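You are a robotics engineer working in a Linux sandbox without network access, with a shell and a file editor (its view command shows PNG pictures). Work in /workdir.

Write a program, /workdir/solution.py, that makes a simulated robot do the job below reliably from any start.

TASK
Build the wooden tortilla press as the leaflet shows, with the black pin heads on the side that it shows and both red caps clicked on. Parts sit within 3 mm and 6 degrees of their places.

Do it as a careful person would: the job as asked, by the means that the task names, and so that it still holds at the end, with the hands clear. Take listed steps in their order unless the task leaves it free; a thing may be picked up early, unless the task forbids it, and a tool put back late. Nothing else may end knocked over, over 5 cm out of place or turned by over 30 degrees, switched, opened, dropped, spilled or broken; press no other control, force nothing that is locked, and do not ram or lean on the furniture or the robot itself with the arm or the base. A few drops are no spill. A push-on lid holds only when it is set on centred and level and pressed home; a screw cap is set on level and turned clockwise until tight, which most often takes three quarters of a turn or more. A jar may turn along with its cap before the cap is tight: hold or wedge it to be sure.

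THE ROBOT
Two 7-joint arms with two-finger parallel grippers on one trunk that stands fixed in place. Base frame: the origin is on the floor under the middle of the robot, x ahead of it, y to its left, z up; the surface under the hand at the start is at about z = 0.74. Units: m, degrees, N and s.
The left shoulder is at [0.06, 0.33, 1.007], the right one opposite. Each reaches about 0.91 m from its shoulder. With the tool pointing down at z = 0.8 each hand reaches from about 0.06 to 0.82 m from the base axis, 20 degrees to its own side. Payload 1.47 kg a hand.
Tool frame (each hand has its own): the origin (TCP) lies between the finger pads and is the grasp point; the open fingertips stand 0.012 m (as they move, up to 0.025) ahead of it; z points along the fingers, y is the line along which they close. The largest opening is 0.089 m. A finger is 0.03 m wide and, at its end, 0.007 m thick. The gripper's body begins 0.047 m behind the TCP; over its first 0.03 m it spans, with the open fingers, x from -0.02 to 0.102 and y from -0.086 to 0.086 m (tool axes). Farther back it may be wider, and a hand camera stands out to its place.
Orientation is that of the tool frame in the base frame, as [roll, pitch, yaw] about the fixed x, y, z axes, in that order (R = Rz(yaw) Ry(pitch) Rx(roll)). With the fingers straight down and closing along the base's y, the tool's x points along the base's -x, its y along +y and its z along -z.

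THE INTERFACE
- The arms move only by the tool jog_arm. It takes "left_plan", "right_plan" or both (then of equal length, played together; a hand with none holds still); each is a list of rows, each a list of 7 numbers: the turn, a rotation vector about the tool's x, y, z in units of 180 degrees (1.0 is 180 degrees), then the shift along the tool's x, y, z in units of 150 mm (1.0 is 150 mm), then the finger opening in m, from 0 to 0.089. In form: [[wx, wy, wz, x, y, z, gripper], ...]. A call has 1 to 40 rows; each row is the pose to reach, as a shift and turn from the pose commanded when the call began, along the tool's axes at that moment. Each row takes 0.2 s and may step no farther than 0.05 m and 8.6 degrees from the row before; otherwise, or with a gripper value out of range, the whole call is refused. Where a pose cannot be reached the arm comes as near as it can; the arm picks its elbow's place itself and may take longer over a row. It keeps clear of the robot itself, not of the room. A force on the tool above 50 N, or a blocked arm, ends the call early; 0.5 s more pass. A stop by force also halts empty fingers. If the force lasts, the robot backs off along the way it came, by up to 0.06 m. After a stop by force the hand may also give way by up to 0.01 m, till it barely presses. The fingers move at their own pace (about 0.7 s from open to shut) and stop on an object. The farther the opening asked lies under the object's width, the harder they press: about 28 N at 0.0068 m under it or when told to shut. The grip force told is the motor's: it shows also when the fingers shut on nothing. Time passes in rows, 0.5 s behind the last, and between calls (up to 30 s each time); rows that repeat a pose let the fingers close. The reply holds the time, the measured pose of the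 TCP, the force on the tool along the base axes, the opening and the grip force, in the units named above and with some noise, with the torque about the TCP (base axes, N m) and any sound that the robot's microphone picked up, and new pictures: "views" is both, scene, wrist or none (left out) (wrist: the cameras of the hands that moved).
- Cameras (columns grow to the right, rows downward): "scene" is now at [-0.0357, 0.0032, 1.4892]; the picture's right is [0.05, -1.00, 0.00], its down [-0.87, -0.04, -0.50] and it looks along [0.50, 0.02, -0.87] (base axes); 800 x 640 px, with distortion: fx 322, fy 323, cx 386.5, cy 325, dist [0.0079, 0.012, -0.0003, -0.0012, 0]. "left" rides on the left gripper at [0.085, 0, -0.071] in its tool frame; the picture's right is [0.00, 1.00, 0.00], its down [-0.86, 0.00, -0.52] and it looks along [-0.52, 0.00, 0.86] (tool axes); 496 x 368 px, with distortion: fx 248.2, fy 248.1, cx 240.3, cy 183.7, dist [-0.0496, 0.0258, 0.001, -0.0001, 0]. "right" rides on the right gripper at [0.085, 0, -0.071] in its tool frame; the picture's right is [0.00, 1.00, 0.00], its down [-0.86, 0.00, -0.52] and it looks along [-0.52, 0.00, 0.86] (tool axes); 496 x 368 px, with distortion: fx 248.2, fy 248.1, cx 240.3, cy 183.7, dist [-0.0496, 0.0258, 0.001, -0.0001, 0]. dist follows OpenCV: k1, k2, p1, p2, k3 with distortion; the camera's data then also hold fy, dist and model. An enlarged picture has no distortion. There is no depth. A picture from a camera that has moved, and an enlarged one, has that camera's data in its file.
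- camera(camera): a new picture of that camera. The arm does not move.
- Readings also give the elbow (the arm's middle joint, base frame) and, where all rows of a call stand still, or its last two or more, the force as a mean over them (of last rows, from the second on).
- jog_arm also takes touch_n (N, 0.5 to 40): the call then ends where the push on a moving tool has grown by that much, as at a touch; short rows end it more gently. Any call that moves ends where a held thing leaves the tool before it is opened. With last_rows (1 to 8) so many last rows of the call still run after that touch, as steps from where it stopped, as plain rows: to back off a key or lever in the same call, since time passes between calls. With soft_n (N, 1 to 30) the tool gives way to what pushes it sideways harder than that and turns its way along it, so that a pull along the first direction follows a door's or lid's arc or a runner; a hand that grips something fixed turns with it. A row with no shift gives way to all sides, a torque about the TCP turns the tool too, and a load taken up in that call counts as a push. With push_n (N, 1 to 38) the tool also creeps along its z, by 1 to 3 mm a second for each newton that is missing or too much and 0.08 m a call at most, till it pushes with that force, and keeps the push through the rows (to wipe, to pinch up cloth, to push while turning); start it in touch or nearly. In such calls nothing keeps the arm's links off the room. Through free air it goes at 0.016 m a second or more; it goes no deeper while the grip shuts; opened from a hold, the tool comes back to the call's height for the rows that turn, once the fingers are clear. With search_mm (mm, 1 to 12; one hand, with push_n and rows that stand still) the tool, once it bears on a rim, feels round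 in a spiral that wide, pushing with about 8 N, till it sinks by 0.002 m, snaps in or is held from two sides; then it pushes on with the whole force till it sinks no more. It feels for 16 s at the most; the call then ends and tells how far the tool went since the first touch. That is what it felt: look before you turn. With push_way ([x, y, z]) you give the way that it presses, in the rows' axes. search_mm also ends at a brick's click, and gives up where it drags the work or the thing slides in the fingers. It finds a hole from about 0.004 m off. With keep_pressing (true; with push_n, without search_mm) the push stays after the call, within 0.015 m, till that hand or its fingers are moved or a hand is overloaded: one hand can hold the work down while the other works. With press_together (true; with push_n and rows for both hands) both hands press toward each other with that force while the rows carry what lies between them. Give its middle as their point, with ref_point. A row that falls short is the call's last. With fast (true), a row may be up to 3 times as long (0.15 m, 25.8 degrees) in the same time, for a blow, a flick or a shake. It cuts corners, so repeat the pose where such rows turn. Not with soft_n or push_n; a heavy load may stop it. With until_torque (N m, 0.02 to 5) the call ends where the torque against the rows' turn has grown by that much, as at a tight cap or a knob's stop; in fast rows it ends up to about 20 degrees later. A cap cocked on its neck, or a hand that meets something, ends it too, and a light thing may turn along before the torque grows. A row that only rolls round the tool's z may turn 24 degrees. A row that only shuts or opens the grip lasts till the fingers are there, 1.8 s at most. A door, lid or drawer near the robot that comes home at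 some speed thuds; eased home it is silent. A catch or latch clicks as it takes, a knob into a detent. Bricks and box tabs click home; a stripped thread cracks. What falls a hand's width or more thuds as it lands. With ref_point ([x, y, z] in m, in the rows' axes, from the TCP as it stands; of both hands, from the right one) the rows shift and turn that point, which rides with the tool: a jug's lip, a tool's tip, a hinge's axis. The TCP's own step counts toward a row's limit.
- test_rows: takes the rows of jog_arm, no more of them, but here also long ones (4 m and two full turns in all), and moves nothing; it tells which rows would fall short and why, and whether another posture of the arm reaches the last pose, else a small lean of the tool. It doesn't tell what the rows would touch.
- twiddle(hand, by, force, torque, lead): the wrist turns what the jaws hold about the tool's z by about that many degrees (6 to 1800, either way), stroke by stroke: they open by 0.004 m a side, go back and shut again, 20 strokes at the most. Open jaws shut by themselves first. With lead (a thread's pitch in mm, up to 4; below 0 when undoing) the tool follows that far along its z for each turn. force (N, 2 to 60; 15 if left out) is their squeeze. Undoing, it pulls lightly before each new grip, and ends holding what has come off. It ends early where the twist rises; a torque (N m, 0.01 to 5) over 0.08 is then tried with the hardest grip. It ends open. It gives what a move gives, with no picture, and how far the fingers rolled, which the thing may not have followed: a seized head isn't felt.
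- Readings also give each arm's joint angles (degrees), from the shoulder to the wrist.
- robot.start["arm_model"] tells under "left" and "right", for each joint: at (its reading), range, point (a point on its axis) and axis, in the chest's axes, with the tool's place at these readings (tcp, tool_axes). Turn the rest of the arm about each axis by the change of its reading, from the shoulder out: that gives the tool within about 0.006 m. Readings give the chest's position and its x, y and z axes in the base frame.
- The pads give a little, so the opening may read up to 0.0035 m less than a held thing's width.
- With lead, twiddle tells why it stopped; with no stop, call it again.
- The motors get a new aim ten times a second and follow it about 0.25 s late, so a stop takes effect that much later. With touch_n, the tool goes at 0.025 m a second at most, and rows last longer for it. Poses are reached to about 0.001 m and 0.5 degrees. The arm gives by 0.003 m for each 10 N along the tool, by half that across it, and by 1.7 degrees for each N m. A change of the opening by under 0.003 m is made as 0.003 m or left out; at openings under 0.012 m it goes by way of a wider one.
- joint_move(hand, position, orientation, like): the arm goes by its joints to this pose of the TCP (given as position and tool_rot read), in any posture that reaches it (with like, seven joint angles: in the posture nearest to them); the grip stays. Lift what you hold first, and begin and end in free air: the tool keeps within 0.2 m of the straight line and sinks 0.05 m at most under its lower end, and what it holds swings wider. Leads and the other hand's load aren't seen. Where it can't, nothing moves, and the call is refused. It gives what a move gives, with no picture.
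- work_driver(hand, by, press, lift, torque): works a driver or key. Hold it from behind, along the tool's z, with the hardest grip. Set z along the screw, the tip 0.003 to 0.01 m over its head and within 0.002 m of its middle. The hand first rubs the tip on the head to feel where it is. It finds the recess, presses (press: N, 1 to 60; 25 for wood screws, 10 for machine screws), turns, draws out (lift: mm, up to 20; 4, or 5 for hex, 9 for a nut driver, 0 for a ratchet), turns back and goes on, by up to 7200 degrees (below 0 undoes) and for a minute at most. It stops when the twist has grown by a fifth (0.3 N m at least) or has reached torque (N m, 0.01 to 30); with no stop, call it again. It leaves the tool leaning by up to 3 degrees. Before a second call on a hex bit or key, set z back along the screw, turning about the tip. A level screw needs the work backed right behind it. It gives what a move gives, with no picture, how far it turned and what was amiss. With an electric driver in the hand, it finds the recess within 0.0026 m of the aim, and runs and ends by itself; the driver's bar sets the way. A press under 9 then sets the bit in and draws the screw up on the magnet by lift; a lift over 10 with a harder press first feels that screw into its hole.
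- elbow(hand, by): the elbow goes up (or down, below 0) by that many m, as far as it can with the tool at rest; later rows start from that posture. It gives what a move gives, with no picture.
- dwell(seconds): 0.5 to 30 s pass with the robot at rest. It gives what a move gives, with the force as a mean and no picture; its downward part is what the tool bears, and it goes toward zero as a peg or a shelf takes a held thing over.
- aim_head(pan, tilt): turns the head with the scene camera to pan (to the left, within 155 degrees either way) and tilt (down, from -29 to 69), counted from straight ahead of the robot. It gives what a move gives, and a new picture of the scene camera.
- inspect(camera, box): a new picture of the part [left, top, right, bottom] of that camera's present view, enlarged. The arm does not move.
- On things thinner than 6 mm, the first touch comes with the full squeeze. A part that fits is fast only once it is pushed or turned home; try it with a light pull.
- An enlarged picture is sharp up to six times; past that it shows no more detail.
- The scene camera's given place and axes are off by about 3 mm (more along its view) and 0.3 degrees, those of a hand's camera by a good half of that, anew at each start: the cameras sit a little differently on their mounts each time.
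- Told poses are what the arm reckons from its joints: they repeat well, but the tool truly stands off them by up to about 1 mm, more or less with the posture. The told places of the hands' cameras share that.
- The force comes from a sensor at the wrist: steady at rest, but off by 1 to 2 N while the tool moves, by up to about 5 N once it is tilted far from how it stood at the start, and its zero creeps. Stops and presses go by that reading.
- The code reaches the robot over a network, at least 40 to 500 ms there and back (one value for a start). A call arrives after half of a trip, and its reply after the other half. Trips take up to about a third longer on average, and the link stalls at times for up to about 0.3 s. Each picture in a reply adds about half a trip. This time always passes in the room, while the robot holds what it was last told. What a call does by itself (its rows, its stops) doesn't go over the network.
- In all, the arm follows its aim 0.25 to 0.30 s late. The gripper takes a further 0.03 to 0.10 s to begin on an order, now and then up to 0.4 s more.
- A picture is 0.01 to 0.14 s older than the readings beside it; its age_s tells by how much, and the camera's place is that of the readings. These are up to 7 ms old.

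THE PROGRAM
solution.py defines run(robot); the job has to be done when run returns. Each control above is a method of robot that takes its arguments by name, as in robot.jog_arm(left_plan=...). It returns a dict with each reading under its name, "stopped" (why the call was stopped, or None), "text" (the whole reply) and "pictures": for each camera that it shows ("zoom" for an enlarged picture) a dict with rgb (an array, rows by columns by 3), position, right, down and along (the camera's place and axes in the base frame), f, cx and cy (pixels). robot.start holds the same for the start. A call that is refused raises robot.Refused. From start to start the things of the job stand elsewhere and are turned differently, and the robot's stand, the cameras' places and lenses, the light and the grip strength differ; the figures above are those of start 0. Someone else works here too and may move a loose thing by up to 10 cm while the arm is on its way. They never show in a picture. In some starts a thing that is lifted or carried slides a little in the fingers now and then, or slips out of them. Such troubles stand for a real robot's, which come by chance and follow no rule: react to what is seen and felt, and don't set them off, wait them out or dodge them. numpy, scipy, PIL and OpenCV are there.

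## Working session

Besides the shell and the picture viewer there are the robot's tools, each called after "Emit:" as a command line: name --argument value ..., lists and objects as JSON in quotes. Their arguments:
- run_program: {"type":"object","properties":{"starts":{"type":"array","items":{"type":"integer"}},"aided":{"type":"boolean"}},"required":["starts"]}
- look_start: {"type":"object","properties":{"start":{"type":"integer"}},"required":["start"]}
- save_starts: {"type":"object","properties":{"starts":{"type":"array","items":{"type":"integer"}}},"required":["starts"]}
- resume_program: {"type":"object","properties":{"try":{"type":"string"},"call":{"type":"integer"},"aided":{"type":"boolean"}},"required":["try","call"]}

Start 0 reads:
time: 0.0
left_position: [0.4267, 0.1787, 1.0412]
left_tool_rot: [-180.0, 0.0, 180.0]
left_wrist_force: [0.0, 0.0, 0.0]
left_ft_torque: [0.0, 0.0, 0.0]
left_width: 0.0888
left_grasp_force: 0.0
left_joint angles: [39.2, -16.6, -14.7, 121.1, -4.3, 75.0, -153.8]
left_elbow: [0.0411, 0.362, 1.3018]
right_position: [0.4188, -0.1971, 1.0857]
right_tool_rot: [180.0, 0.1, 180.0]
right_wrist_force: [0.0, 0.0, 0.0]
right_ft_torque: [0.0, 0.0, 0.0]
right_width: 0.0888
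right_grasp_force: 0.1
right_joint angles: [81.0, -30.0, -45.9, 115.3, -21.1, 86.8, -139.6]
right_elbow: [0.0789, -0.449, 1.279]
chest position: [0.0, -0.0001, 1.007]
chest axes: [[1.0, -0.0002, 0.0], [0.0002, 1.0, 0.0], [0.0, 0.0, 1.0]]
head pan, tilt: [2.8, 60.3]
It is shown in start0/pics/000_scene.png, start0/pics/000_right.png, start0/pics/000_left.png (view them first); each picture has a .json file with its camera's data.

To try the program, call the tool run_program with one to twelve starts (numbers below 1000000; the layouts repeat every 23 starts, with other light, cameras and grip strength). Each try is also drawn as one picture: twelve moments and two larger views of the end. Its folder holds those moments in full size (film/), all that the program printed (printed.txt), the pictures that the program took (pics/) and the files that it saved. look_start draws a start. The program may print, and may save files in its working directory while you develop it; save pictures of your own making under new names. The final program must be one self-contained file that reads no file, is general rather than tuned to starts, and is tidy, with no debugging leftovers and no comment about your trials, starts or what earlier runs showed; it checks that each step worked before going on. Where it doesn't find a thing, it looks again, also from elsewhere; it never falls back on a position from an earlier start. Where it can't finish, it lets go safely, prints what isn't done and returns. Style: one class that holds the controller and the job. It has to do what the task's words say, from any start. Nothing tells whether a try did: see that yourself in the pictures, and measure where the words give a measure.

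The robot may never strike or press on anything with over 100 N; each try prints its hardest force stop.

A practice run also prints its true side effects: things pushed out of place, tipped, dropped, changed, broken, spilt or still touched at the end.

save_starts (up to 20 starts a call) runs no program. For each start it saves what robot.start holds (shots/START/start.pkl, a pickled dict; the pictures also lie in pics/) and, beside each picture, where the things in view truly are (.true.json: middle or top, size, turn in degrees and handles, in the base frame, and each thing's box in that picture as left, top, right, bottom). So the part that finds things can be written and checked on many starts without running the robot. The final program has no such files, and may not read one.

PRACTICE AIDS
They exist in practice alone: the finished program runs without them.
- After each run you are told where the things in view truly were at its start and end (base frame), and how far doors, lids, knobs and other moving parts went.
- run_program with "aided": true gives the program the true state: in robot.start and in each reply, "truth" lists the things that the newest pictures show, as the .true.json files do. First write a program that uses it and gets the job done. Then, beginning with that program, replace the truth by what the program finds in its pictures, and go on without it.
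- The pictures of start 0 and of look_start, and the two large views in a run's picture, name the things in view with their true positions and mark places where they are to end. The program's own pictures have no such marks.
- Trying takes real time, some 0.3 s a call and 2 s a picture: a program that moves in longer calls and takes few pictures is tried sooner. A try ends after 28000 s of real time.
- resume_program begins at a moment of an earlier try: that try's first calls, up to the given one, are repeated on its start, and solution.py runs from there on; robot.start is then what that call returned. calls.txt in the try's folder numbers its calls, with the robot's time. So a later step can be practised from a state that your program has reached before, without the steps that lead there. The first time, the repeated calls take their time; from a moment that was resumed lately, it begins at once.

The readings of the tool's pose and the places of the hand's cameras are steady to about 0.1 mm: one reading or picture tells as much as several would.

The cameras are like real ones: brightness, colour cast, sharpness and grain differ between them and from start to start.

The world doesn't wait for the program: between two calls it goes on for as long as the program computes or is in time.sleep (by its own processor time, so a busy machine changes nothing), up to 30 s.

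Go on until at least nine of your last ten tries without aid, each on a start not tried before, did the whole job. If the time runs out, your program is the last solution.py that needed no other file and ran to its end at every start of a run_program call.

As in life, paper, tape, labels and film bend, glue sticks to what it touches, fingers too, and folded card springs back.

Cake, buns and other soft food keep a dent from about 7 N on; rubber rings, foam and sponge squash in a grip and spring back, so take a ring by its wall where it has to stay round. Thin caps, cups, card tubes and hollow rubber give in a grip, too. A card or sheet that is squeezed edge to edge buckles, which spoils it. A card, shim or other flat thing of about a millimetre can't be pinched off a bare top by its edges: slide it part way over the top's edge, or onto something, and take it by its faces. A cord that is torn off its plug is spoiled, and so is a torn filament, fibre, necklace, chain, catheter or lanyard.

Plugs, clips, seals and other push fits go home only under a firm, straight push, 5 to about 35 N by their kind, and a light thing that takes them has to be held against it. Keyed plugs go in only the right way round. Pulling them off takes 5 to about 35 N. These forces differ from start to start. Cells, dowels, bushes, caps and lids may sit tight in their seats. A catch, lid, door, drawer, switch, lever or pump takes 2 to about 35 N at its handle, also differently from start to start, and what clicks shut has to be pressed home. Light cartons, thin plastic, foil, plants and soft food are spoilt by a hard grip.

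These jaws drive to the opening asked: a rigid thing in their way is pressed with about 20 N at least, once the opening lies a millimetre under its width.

```bash
cd /workdir; ls -laR . | head -50; cat start0/pics/*.json; nproc; free -g
```

```text
.:
total 16
drwxr-xr-x  4 agent agent 4096 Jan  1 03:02 .
drwxr-xr-x 22 root  root  4096 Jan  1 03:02 ..
drwxr-xr-x  2 agent agent 4096 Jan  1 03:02 pics
drwxr-xr-x  3 agent agent 4096 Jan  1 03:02 start0

./pics:
total 8
drwxr-xr-x 2 agent agent 4096 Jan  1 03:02 .
drwxr-xr-x 4 agent agent 4096 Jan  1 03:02 ..

./start0:
total 12
drwxr-xr-x 3 agent agent 4096 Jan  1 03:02 .
drwxr-xr-x 4 agent agent 4096 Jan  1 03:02 ..
drwxr-xr-x 2 agent agent 4096 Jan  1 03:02 pics

./start0/pics:
total 1080
drwxr-xr-x 2 agent agent   4096 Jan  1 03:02 .
drwxr-xr-x 3 agent agent   4096 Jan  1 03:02 ..
-rw-r--r-- 1 agent agent    274 Jan  1  1970 000_left.json
-rw-r--r-- 1 agent agent 219682 Jan  1  1970 000_left.png
-rw-r--r-- 1 agent agent    275 Jan  1  1970 000_right.json
-rw-r--r-- 1 agent agent 283282 Jan  1  1970 000_right.png
-rw-r--r-- 1 agent agent    277 Jan  1  1970 000_scene.json
-rw-r--r-- 1 agent agent 576440 Jan  1  1970 000_scene.png
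{"position": [0.3418, 0.1795, 1.1121], "right": [-0.0006, 1.0, -0.0007], "down": [0.8565, 0.0009, 0.5162], "along": [0.5162, -0.0004, -0.8565], "f": 248.2, "cx": 240.3, "cy": 183.7, "fy": 248.1, "dist": [-0.0496, 0.0258, 0.001, -0.0001, 0], "model": "radial", "age_s": 0.02}{"position": [0.3338, -0.1974, 1.1564], "right": [-0.0002, 1.0, -0.001], "down": [0.8558, 0.0006, 0.5174], "along": [0.5174, -0.0008, -0.8558], "f": 248.2, "cx": 240.3, "cy": 183.7, "fy": 248.1, "dist": [-0.0496, 0.0258, 0.001, -0.0001, 0], "model": "radial", "age_s": 0.049}{"position": [-0.0357, 0.0032, 1.4892], "right": [0.0487, -0.9988, 0.0], "down": [-0.8674, -0.0423, -0.4958], "along": [0.4952, 0.0241, -0.8684], "f": 322.0, "cx": 386.5, "cy": 325.0, "fy": 323.0, "dist": [0.0079, 0.012, -0.0003, -0.0012, 0], "model": "radial", "age_s": 0.019}2
               total        used        free      shared  buff/cache   available
Mem:               3           0           3           0           0           3
Swap:              0           0           0
```

View /workdir/start0/pics/000_scene.png

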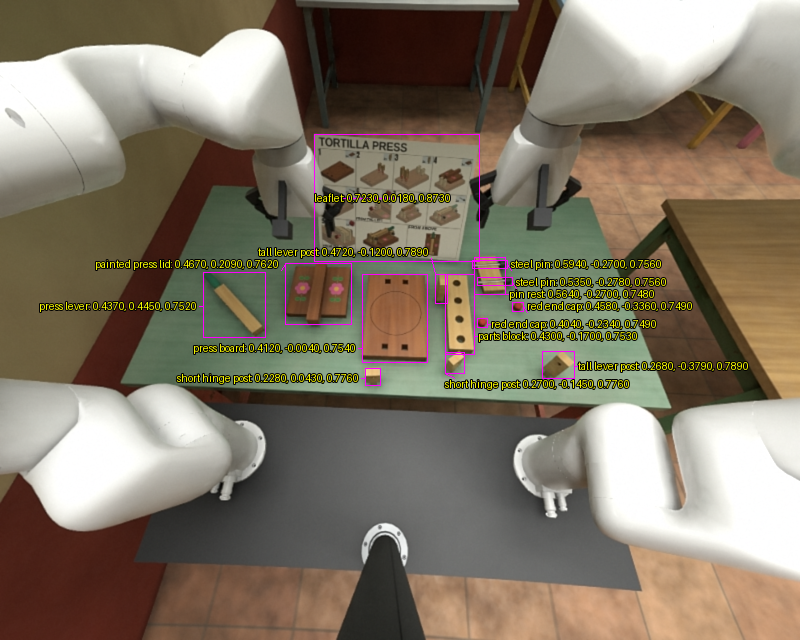

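View /workdir/start0/pics/000_right.png

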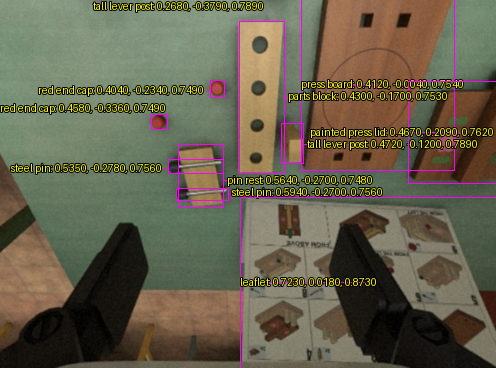

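View /workdir/start0/pics/000_left.png

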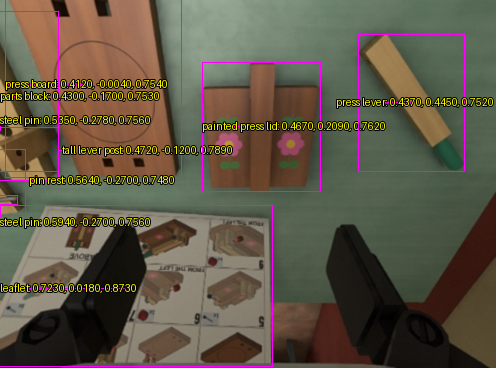

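```bash
cd /workdir; cat > solution.py <<'E'
import numpy as np
from PIL import Image
def run(robot):
    s=robot.start
    print({k:(v if k!='pictures' else list(v)) for k,v in s.items()})
    print({k:(v if k!='rgb' else v.shape) for k,v in s['pictures']['scene'].items()})
    r=robot.inspect(camera='scene',box=[305,125,490,270])
    print({k:(v if k!='rgb' else v.shape) for k,v in r['pictures']['zoom'].items()})
    print(r['text'])
    robot.inspect(camera='scene',box=[310,130,400,200])
    robot.inspect(camera='scene',box=[390,135,485,205])
    robot.inspect(camera='scene',box=[310,185,400,265])
    robot.inspect(camera='scene',box=[385,190,480,270])
    robot.inspect(camera='scene',box=[190,240,400,400])
    robot.inspect(camera='scene',box=[390,240,600,400])
E
```

```text
(no output)
```

Emit:
run_program --starts '[0]' --aided true

```text
start 0: the program ran to its end; ended at 4 s after 7 calls; force stops 0; side effects: none; picture: runs/001_start0/film.png
truly, at the start (base frame, m): press board middle [0.412, -0.004, 0.754], turned -90.0 degrees; short hinge post middle [0.27, -0.145, 0.776], turned 39.0 degrees; short hinge post middle [0.228, 0.043, 0.776], turned -175.0 degrees; tall lever post middle [0.268, -0.379, 0.789], turned -52.0 degrees; tall lever post middle [0.472, -0.12, 0.789], turned -87.0 degrees; painted press lid middle [0.467, 0.209, 0.762], turned 91.0 degrees; press lever middle [0.437, 0.445, 0.752], turned -43.0 degrees; steel pin middle [0.535, -0.278, 0.756], turned -173.0 degrees; steel pin middle [0.594, -0.27, 0.756], turned -173.0 degrees; red end cap middle [0.404, -0.234, 0.749], turned -39.0 degrees; red end cap middle [0.458, -0.336, 0.749], turned 72.0 degrees; parts block middle [0.43, -0.17, 0.753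], turned -90.0 degrees; pin rest middle [0.564, -0.27, 0.748], turned -83.0 degrees; leaflet middle [0.723, 0.018, 0.873], turned -94.0 degrees
truly, at the end (base frame, m): press board middle [0.412, -0.004, 0.754], turned -90.0 degrees; short hinge post middle [0.27, -0.145, 0.776], turned 39.0 degrees; short hinge post middle [0.228, 0.043, 0.776], turned -175.0 degrees; tall lever post middle [0.268, -0.379, 0.789], turned -52.0 degrees; tall lever post middle [0.472, -0.12, 0.789], turned -87.0 degrees; painted press lid middle [0.467, 0.209, 0.762], turned 91.0 degrees; press lever middle [0.437, 0.445, 0.752], turned -43.0 degrees; steel pin middle [0.535, -0.278, 0.756], turned -173.0 degrees; steel pin middle [0.594, -0.27, 0.756], turned -173.0 degrees; red end cap middle [0.404, -0.234, 0.749], turned -39.0 degrees; red end cap middle [0.458, -0.336, 0.749], turned 72.0 degrees; parts block middle [0.43, -0.17, 0.753], turned -90.0 degrees; pin rest middle [0.564, -0.27, 0.748], turned -83.0 degrees; leaflet middle [0.723, 0.018, 0.873], turned -94.0 degrees
 [0.74, 0.766]}, {'name': 'pin rest', 'centre': [0.564, -0.27, 0.748], 'size': [0.06, 0.12, 0.017], 'yaw': -83.0, 'tilt': 0, 'foot_top_z': [0.74, 0.757]}, {'name': 'leaflet', 'centre': [0.723, 0.018, 0.873], 'size': [0.42, 0.193, 0.265], 'yaw': -94.0, 'tilt': 0, 'foot_top_z': [0.74, 1.005]}], 'pictures': ['scene', 'right', 'left'], 'arm_model': {'left': {'at': [39.23, -16.58, -14.71, 121.13, -4.27, 75.0, -153.77], 'range': [[-175.0, 175.0], [-116.0, 118.0], [-175.0, 175.0], [-3.0, 181.0], [-175.0, 175.0], [-95.0, 178.0], [-175.0, 175.0]], 'point': [[0.06, 0.33, 0.0], [0.06, 0.33, 0.0], [-0.0048, 0.3829, 0.2808], [0.0414, 0.3624, 0.2953], [0.3586, 0.2126, 0.2812], [0.3586, 0.2126, 0.2812], [0.4268, 0.179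, 0.1841]], 'axis': [[0.0, 0.0, -1.0], [0.6325, 0.7746, 0.0], [0.221, -0.1805, -0.9584], [0.4233, 0.9031, -0.0724], [-0.8664, 0.4269, 0.2592], [0.4419, 0.8971, -0.0005], [0.0006, 0.0002, 1.0]], 'slides': [False, False, False, False, False, False, False], 'tcp': [0.4267, 0.1789, 0.0344], 'tool_axes': [[-1.0, -0.0001, 0.0006], [-0.0001, 1.0, -0.0002], [-0.0006, -0.0002, -1.0]]}, 'right': {'at': [81.0, -30.0, -45.9, 115.26, -21.13, 86.82, -139.57], 'range': [[-175.0, 175.0], [-116.0, 118.0], [-175.0, 175.0], [-3.0, 181.0], [-175.0, 175.0], [-95.0, 178.0], [-175.0, 175.0]], 'point': [[0.06, -0.33, 0.0], [0.06, -0.33, 0.0], [0.0371, -0.4747, 0.2537], [0.0793, -0.4494, 0.272], [0.3607, -0.2463, 0.3254], [0.3607, -0.2463, 0.3254], [0.4187, -0.197, 0.2285]], 'axis': [[0.0, 0.0, 1.0], [-0.9877, 0.1565, 0.0], [-0.0783, -0.4939, 0.866], [-0.59, 0.7232, 0.3591], [0.7602, 0.6474, -0.0548], [-0.6484, 0.7613, -0.0008], [0.0011, -0.0002, -1.0]], 'slides': [False, False, False, False, False, False, False], 'tcp': [0.4188, -0.197, 0.0787], 'tool_axes': [[-1.0, 0.0002, -0.0011], [0.0002, 1.0, -0.0002], [0.0011, -0.0002, -1.0]]}}}
{'position': array([-0.0357,  0.0032,  1.4892]), 'right': array([ 0.0487, -0.9988,  0.    ]), 'down': array([-0.8674, -0.0423, -0.4958]), 'along': array([ 0.4952,  0.0241, -0.8684]), 'f': 322.0, 'cx': 386.5, 'cy': 325.0, 'fy': 323.0, 'dist': array([ 0.0079,  0.012 , -0.0003, -0.0012,  0.    ]), 'model': 'radial', 'age_s': 0.019, 'rgb': (640, 800, 3)}
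{'position': array([-0.0357,  0.0032,  1.4892]), 'right': array([ 0.0489, -0.9988,  0.    ]), 'down': array([-0.8674, -0.0424, -0.4958]), 'along': array([ 0.4952,  0.0242, -0.8684]), 'f': 1393.8, 'cx': 351.9, 'cy': 867.7, 'age_s': 0.025, 'rgb': (640, 800, 3)}
4.33 times; it has an f, cx and cy of its own
```

Emit:
save_starts --starts '[0,1,2,3,4,5,6,7,8,9,10,11]'

```text
shots/0: start.pkl, pics/000_scene.true.json, pics/000_right.true.json, pics/000_left.true.json
shots/1: start.pkl, pics/000_scene.true.json, pics/000_right.true.json, pics/000_left.true.json
shots/2: start.pkl, pics/000_scene.true.json, pics/000_right.true.json, pics/000_left.true.json
shots/3: start.pkl, pics/000_scene.true.json, pics/000_right.true.json, pics/000_left.true.json
shots/4: start.pkl, pics/000_scene.true.json, pics/000_right.true.json, pics/000_left.true.json
shots/5: start.pkl, pics/000_scene.true.json, pics/000_right.true.json, pics/000_left.true.json
shots/6: start.pkl, pics/000_scene.true.json, pics/000_right.true.json, pics/000_left.true.json
shots/7: start.pkl, pics/000_scene.true.json, pics/000_right.true.json, pics/000_left.true.json
shots/8: start.pkl, pics/000_scene.true.json, pics/000_right.true.json, pics/000_left.true.json
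shots/9: start.pkl, pics/000_scene.true.json, pics/000_right.true.json, pics/000_left.true.json
shots/10: start.pkl, pics/000_scene.true.json, pics/000_right.true.json, pics/000_left.true.json
shots/11: start.pkl, pics/000_scene.true.json, pics/000_right.true.json, pics/000_left.true.json
```

```bash
cd /workdir; ls -R runs/001_start0 | head -60; cat runs/001_start0/printed.txt | head -c 6000; echo; cat shots/0/pics/000_scene.true.json
```

```text
runs/001_start0:
calls.txt
film
film.png
pics
printed.txt
solution.py

runs/001_start0/film:
00_0s.png
01_0s.png
02_0s.png
03_0s.png
04_0s.png
05_0s.png
06_4s.png
07_4s.png
08_4s.png
09_4s.png
10_4s.png
11_4s.png

runs/001_start0/pics:
000_left.json
000_left.png
000_right.json
000_right.png
000_scene.json
000_scene.png
001_zoom.json
001_zoom.png
002_zoom.json
002_zoom.png
003_zoom.json
003_zoom.png
004_zoom.json
004_zoom.png
005_zoom.json
005_zoom.png
006_zoom.json
006_zoom.png
007_zoom.json
007_zoom.png
{'stopped': None, 'text': 'time: 0.0\nleft_position: [0.4267, 0.1787, 1.0412]\nleft_tool_rot: [-180.0, 0.0, 180.0]\nleft_wrist_force: [0.0, 0.0, 0.0]\nleft_ft_torque: [0.0, 0.0, 0.0]\nleft_width: 0.0888\nleft_grasp_force: 0.0\nleft_joint angles: [39.2, -16.6, -14.7, 121.1, -4.3, 75.0, -153.8]\nleft_elbow: [0.0411, 0.362, 1.3018]\nright_position: [0.4188, -0.1971, 1.0857]\nright_tool_rot: [180.0, 0.1, 180.0]\nright_wrist_force: [0.0, 0.0, 0.0]\nright_ft_torque: [0.0, 0.0, 0.0]\nright_width: 0.0888\nright_grasp_force: 0.1\nright_joint angles: [81.0, -30.0, -45.9, 115.3, -21.1, 86.8, -139.6]\nright_elbow: [0.0789, -0.449, 1.279]\nchest position: [0.0, -0.0001, 1.007]\nchest axes: [[1.0, -0.0002, 0.0], [0.0002, 1.0, 0.0], [0.0, 0.0, 1.0]]\nhead pan, tilt: [2.8, 60.3]', 'time': 0.0, 'left_position': [0.4267, 0.1787, 1.0412], 'left_tool_rot':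 [-180.0, 0.0, 180.0], 'left_wrist_force': [0.0, 0.0, 0.0], 'left_ft_torque': [0.0, 0.0, 0.0], 'left_width': 0.0888, 'left_grasp_force': 0.0, 'left_joint angles': [39.2, -16.6, -14.7, 121.1, -4.3, 75.0, -153.8], 'left_elbow': [0.0411, 0.362, 1.3018], 'right_position': [0.4188, -0.1971, 1.0857], 'right_tool_rot': [180.0, 0.1, 180.0], 'right_wrist_force': [0.0, 0.0, 0.0], 'right_ft_torque': [0.0, 0.0, 0.0], 'right_width': 0.0888, 'right_grasp_force': 0.1, 'right_joint angles': [81.0, -30.0, -45.9, 115.3, -21.1, 86.8, -139.6], 'right_elbow': [0.0789, -0.449, 1.279], 'chest position': [0.0, -0.0001, 1.007], 'chest axes': [[1.0, -0.0002, 0.0], [0.0002, 1.0, 0.0], [0.0, 0.0, 1.0]], 'head pan, tilt': [2.8, 60.3], 'truth': [{'name': 'press board', 'centre': [0.412, -0.004, 0.754], 'size': [0.16, 0.25, 0.028], 'yaw': -90.0, 'tilt': 0, 'foot_top_z': [0.74, 0.768]}, {'name': 'short hinge post', 'centre': [0.27, -0.145, 0.776], 'size': [0.018, 0.034, 0.072], 'yaw': 39.0, 'tilt': 0, 'foot_top_z': [0.74, 0.812]}, {'name': 'short hinge post', 'centre': [0.228, 0.043, 0.776], 'size': [0.018, 0.034, 0.072], 'yaw': -175.0, 'tilt': 0, 'foot_top_z': [0.74, 0.812]}, {'name': 'tall lever post', 'centre': [0.268, -0.379, 0.789], 'size': [0.018, 0.034, 0.098], 'yaw': -52.0, 'tilt': 0, 'foot_top_z': [0.74, 0.838]}, {'name': 'tall lever post', 'centre': [0.472, -0.12, 0.789], 'size': [0.018, 0.034, 0.098], 'yaw': -87.0, 'tilt': 0, 'foot_top_z': [0.74, 0.838]}, {'name': 'painted press lid', 'centre': [0.467, 0.209, 0.762], 'size': [0.16, 0.192, 0.044], 'yaw': 91.0, 'tilt': 0, 'foot_top_z': [0.74, 0.784]}, {'name': 'press lever', 'centre': [0.437, 0.445, 0.752], 'size': [0.03, 0.262, 0.024], 'yaw': -43.0, 'tilt': 0, 'foot_top_z': [0.74, 0.764]}, {'name': 'steel pin', 'centre': [0.535, -0.278, 0.756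], 'size': [0.022, 0.022, 0.097], 'yaw': -173.0, 'tilt': 90, 'foot_top_z': [0.743, 0.769]}, {'name': 'steel pin', 'centre': [0.594, -0.27, 0.756], 'size': [0.022, 0.022, 0.097], 'yaw': -173.0, 'tilt': 90, 'foot_top_z': [0.743, 0.768]}, {'name': 'red end cap', 'centre': [0.404, -0.234, 0.749], 'size': [0.022, 0.022, 0.018], 'yaw': -39.0, 'tilt': 0, 'foot_top_z': [0.74, 0.758]}, {'name': 'red end cap', 'centre': [0.458, -0.336, 0.749], 'size': [0.022, 0.022, 0.018], 'yaw': 72.0, 'tilt': 0, 'foot_top_z': [0.74, 0.758]}, {'name': 'parts block', 'centre': [0.43, -0.17, 0.753], 'size': [0.06, 0.23, 0.026], 'yaw': -90.0, 'tilt': 0, 'foot_top_z': [0.74, 0.766]}, {'name': 'pin rest', 'centre': [0.564, -0.27, 0.748], 'size': [0.06, 0.12, 0.017], 'yaw': -83.0, 'tilt': 0, 'foot_top_z': [0.74, 0.757]}, {'name': 'leaflet', 'centre': [0.723, 0.018, 0.873], 'size': [0.42, 0.193, 0.265], 'yaw': -94.0, 'tilt': 0, 'foot_top_z': [0.74, 1.005]}], 'pictures': ['scene', 'right', 'left'], 'arm_model': {'left': {'at': [39.23, -16.58, -14.71, 121.13, -4.27, 75.0, -153.77], 'range': [[-175.0, 175.0], [-116.0, 118.0], [-175.0, 175.0], [-3.0, 181.0], [-175.0, 175.0], [-95.0, 178.0], [-175.0, 175.0]], 'point': [[0.06, 0.33, 0.0], [0.06, 0.33, 0.0], [-0.0048, 0.3829, 0.2808], [0.0414, 0.3624, 0.2953], [0.3586, 0.2126, 0.2812], [0.3586, 0.2126, 0.2812], [0.4268, 0.179, 0.1841]], 'axis': [[0.0, 0.0, -1.0], [0.6325, 0.7746, 0.0], [0.221, -0.1805, -0.9584], [0.4233, 0.9031, -0.0724], [-0.8664, 0.4269, 0.2592], [0.4419, 0.8971, -0.0005], [0.0006, 0.0002, 1.0]], 'slides': [False, False, False, False, False, False, False], 'tcp': [0.4267, 0.1789, 0.0344], 'tool_axes': [[-1.0, -0.0001, 0.0006], [-0.0001, 1.0, -0.0002], [-0.0006, -0.0002, -1.0]]}, 'right': {'at': [81.0, -30.0, -45.9, 115.26, -21.13, 86.82, -139.57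], 'range': [[-175.0, 175.0], [-116.0, 118.0], [-175.0, 175.0], [-3.0, 181.0], [-175.0, 175.0], [-95.0, 178.0], [-175.0, 175.0]], 'point': [[0.06, -0.33, 0.0], [0.06, -0.33, 0.0], [0.0371, -0.4747, 0.2537], [0.0793, -0.4494, 0.272], [0.3607, -0.2463, 0.3254], [0.3607, -0.2463, 0.3254], [0.4187, -0.197, 0.2285]], 'axis': [[0.0, 0.0, 1.0], [-0.9877, 0.1565, 0.0], [-0.0783, -0.4939, 0.866], [-0.59, 0.7232, 0.3591], [0.7602, 0.6474, -0.0548], [-0.6484, 0.7613, -0.0008], [0.0011, -0.0002, -1.0]], 'slides': [False, False, False, False, False, False, False], 'tcp': [0.4188, -0.197, 0.0787], 'tool_axes': [[-1.0, 0.0002, -0.0011], [0.0002, 1.0, -0.0002], [0.0011, -0.0002, -1.0]]}}}
{'position': array([-0.0357,  0.0032,  1.4892]), 'right': array([ 0.0487, -0.9988,  0.    ]), 'down': array([-0.8674, -0.0423, -0.4958]), 'along': array([ 0.4952,  0.0241, -0.8684]), 'f': 322.0, 'cx': 386.5, 'cy': 325.0, 'fy': 323.0, 'dist': array([ 0.0079,  0.012 , -0.0003, -0.0012,  0.    ]), 'model': 'radial', 'age_s': 0.019, 'rgb': (640, 800, 3)}
{'position': array([-0.0357,  0.0032,  1.4892]), 'right': array([ 0.0489, -0.9988,  0.    ]), 'down': array([-0.8674, -0.0424, -0.4958]), 'along': array([ 0.4952,  0.0242, -0.8684]), 'f': 1393.8, 'cx': 351.9, 'cy': 867.7, 'age_s': 0.025, 'rgb': (640, 800, 3)}
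4.33 times; it has an f, cx and cy of its own

{"time_s": 0.0, "things": [{"name": "press board", "centre": [0.412, -0.004, 0.754], "size": [0.16, 0.25, 0.028], "yaw": -90.0, "tilt": 0, "foot_top_z": [0.74, 0.768], "box": [362, 274, 427, 362]}, {"name": "short hinge post", "centre": [0.27, -0.145, 0.776], "size": [0.018, 0.034, 0.072], "yaw": 39.0, "tilt": 0, "foot_top_z": [0.74, 0.812], "box": [445, 352, 464, 373]}, {"name": "short hinge post", "centre": [0.228, 0.043, 0.776], "size": [0.018, 0.034, 0.072], "yaw": -175.0, "tilt": 0, "foot_top_z": [0.74, 0.812], "box": [365, 368, 380, 385]}, {"name": "tall lever post", "centre": [0.268, -0.379, 0.789], "size": [0.018, 0.034, 0.098], "yaw": -52.0, "tilt": 0, "foot_top_z": [0.74, 0.838], "box": [542, 351, 574, 378]}, {"name": "tall lever post", "centre": [0.472, -0.12, 0.789], "size": [0.018, 0.034, 0.098], "yaw": -87.0, "tilt": 0, "foot_top_z": [0.74, 0.838], "box": [435, 274, 447, 303]}, {"name": "painted press lid", "centre": [0.467, 0.209, 0.762], "size": [0.16, 0.192, 0.044], "yaw": 91.0, "tilt": 0, "foot_top_z": [0.74, 0.784], "box": [285, 263, 351, 324]}, {"name": "press lever", "centre": [0.437, 0.445, 0.752], "size": [0.03, 0.262, 0.024], "yaw": -43.0, "tilt": 0, "foot_top_z": [0.74, 0.764], "box": [203, 272, 265, 337]}, {"name": "steel pin", "centre": [0.535, -0.278, 0.756], "size": [0.022, 0.022, 0.097], "yaw": -173.0, "tilt": 90, "foot_top_z": [0.743, 0.769], "box": [477, 277, 512, 285]}, {"name": "steel pin", "centre": [0.594, -0.27, 0.756], "size": [0.022, 0.022, 0.097], "yaw": -173.0, "tilt": 90, "foot_top_z": [0.743, 0.768], "box": [472, 260, 507, 268]}, {"name": "red end cap", "centre": [0.404, -0.234, 0.749], "size": [0.022, 0.022, 0.018], "yaw": -39.0, "tilt": 0, "foot_top_z": [0.74, 0.758], "box": [477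, 318, 487, 327]}, {"name": "red end cap", "centre": [0.458, -0.336, 0.749], "size": [0.022, 0.022, 0.018], "yaw": 72.0, "tilt": 0, "foot_top_z": [0.74, 0.758], "box": [512, 302, 523, 311]}, {"name": "parts block", "centre": [0.43, -0.17, 0.753], "size": [0.06, 0.23, 0.026], "yaw": -90.0, "tilt": 0, "foot_top_z": [0.74, 0.766], "box": [445, 274, 474, 354]}, {"name": "pin rest", "centre": [0.564, -0.27, 0.748], "size": [0.06, 0.12, 0.017], "yaw": -83.0, "tilt": 0, "foot_top_z": [0.74, 0.757], "box": [474, 257, 505, 294]}, {"name": "leaflet", "centre": [0.723, 0.018, 0.873], "size": [0.42, 0.193, 0.265], "yaw": -94.0, "tilt": 0, "foot_top_z": [0.74, 1.005], "box": [314, 134, 479, 261]}]}
```

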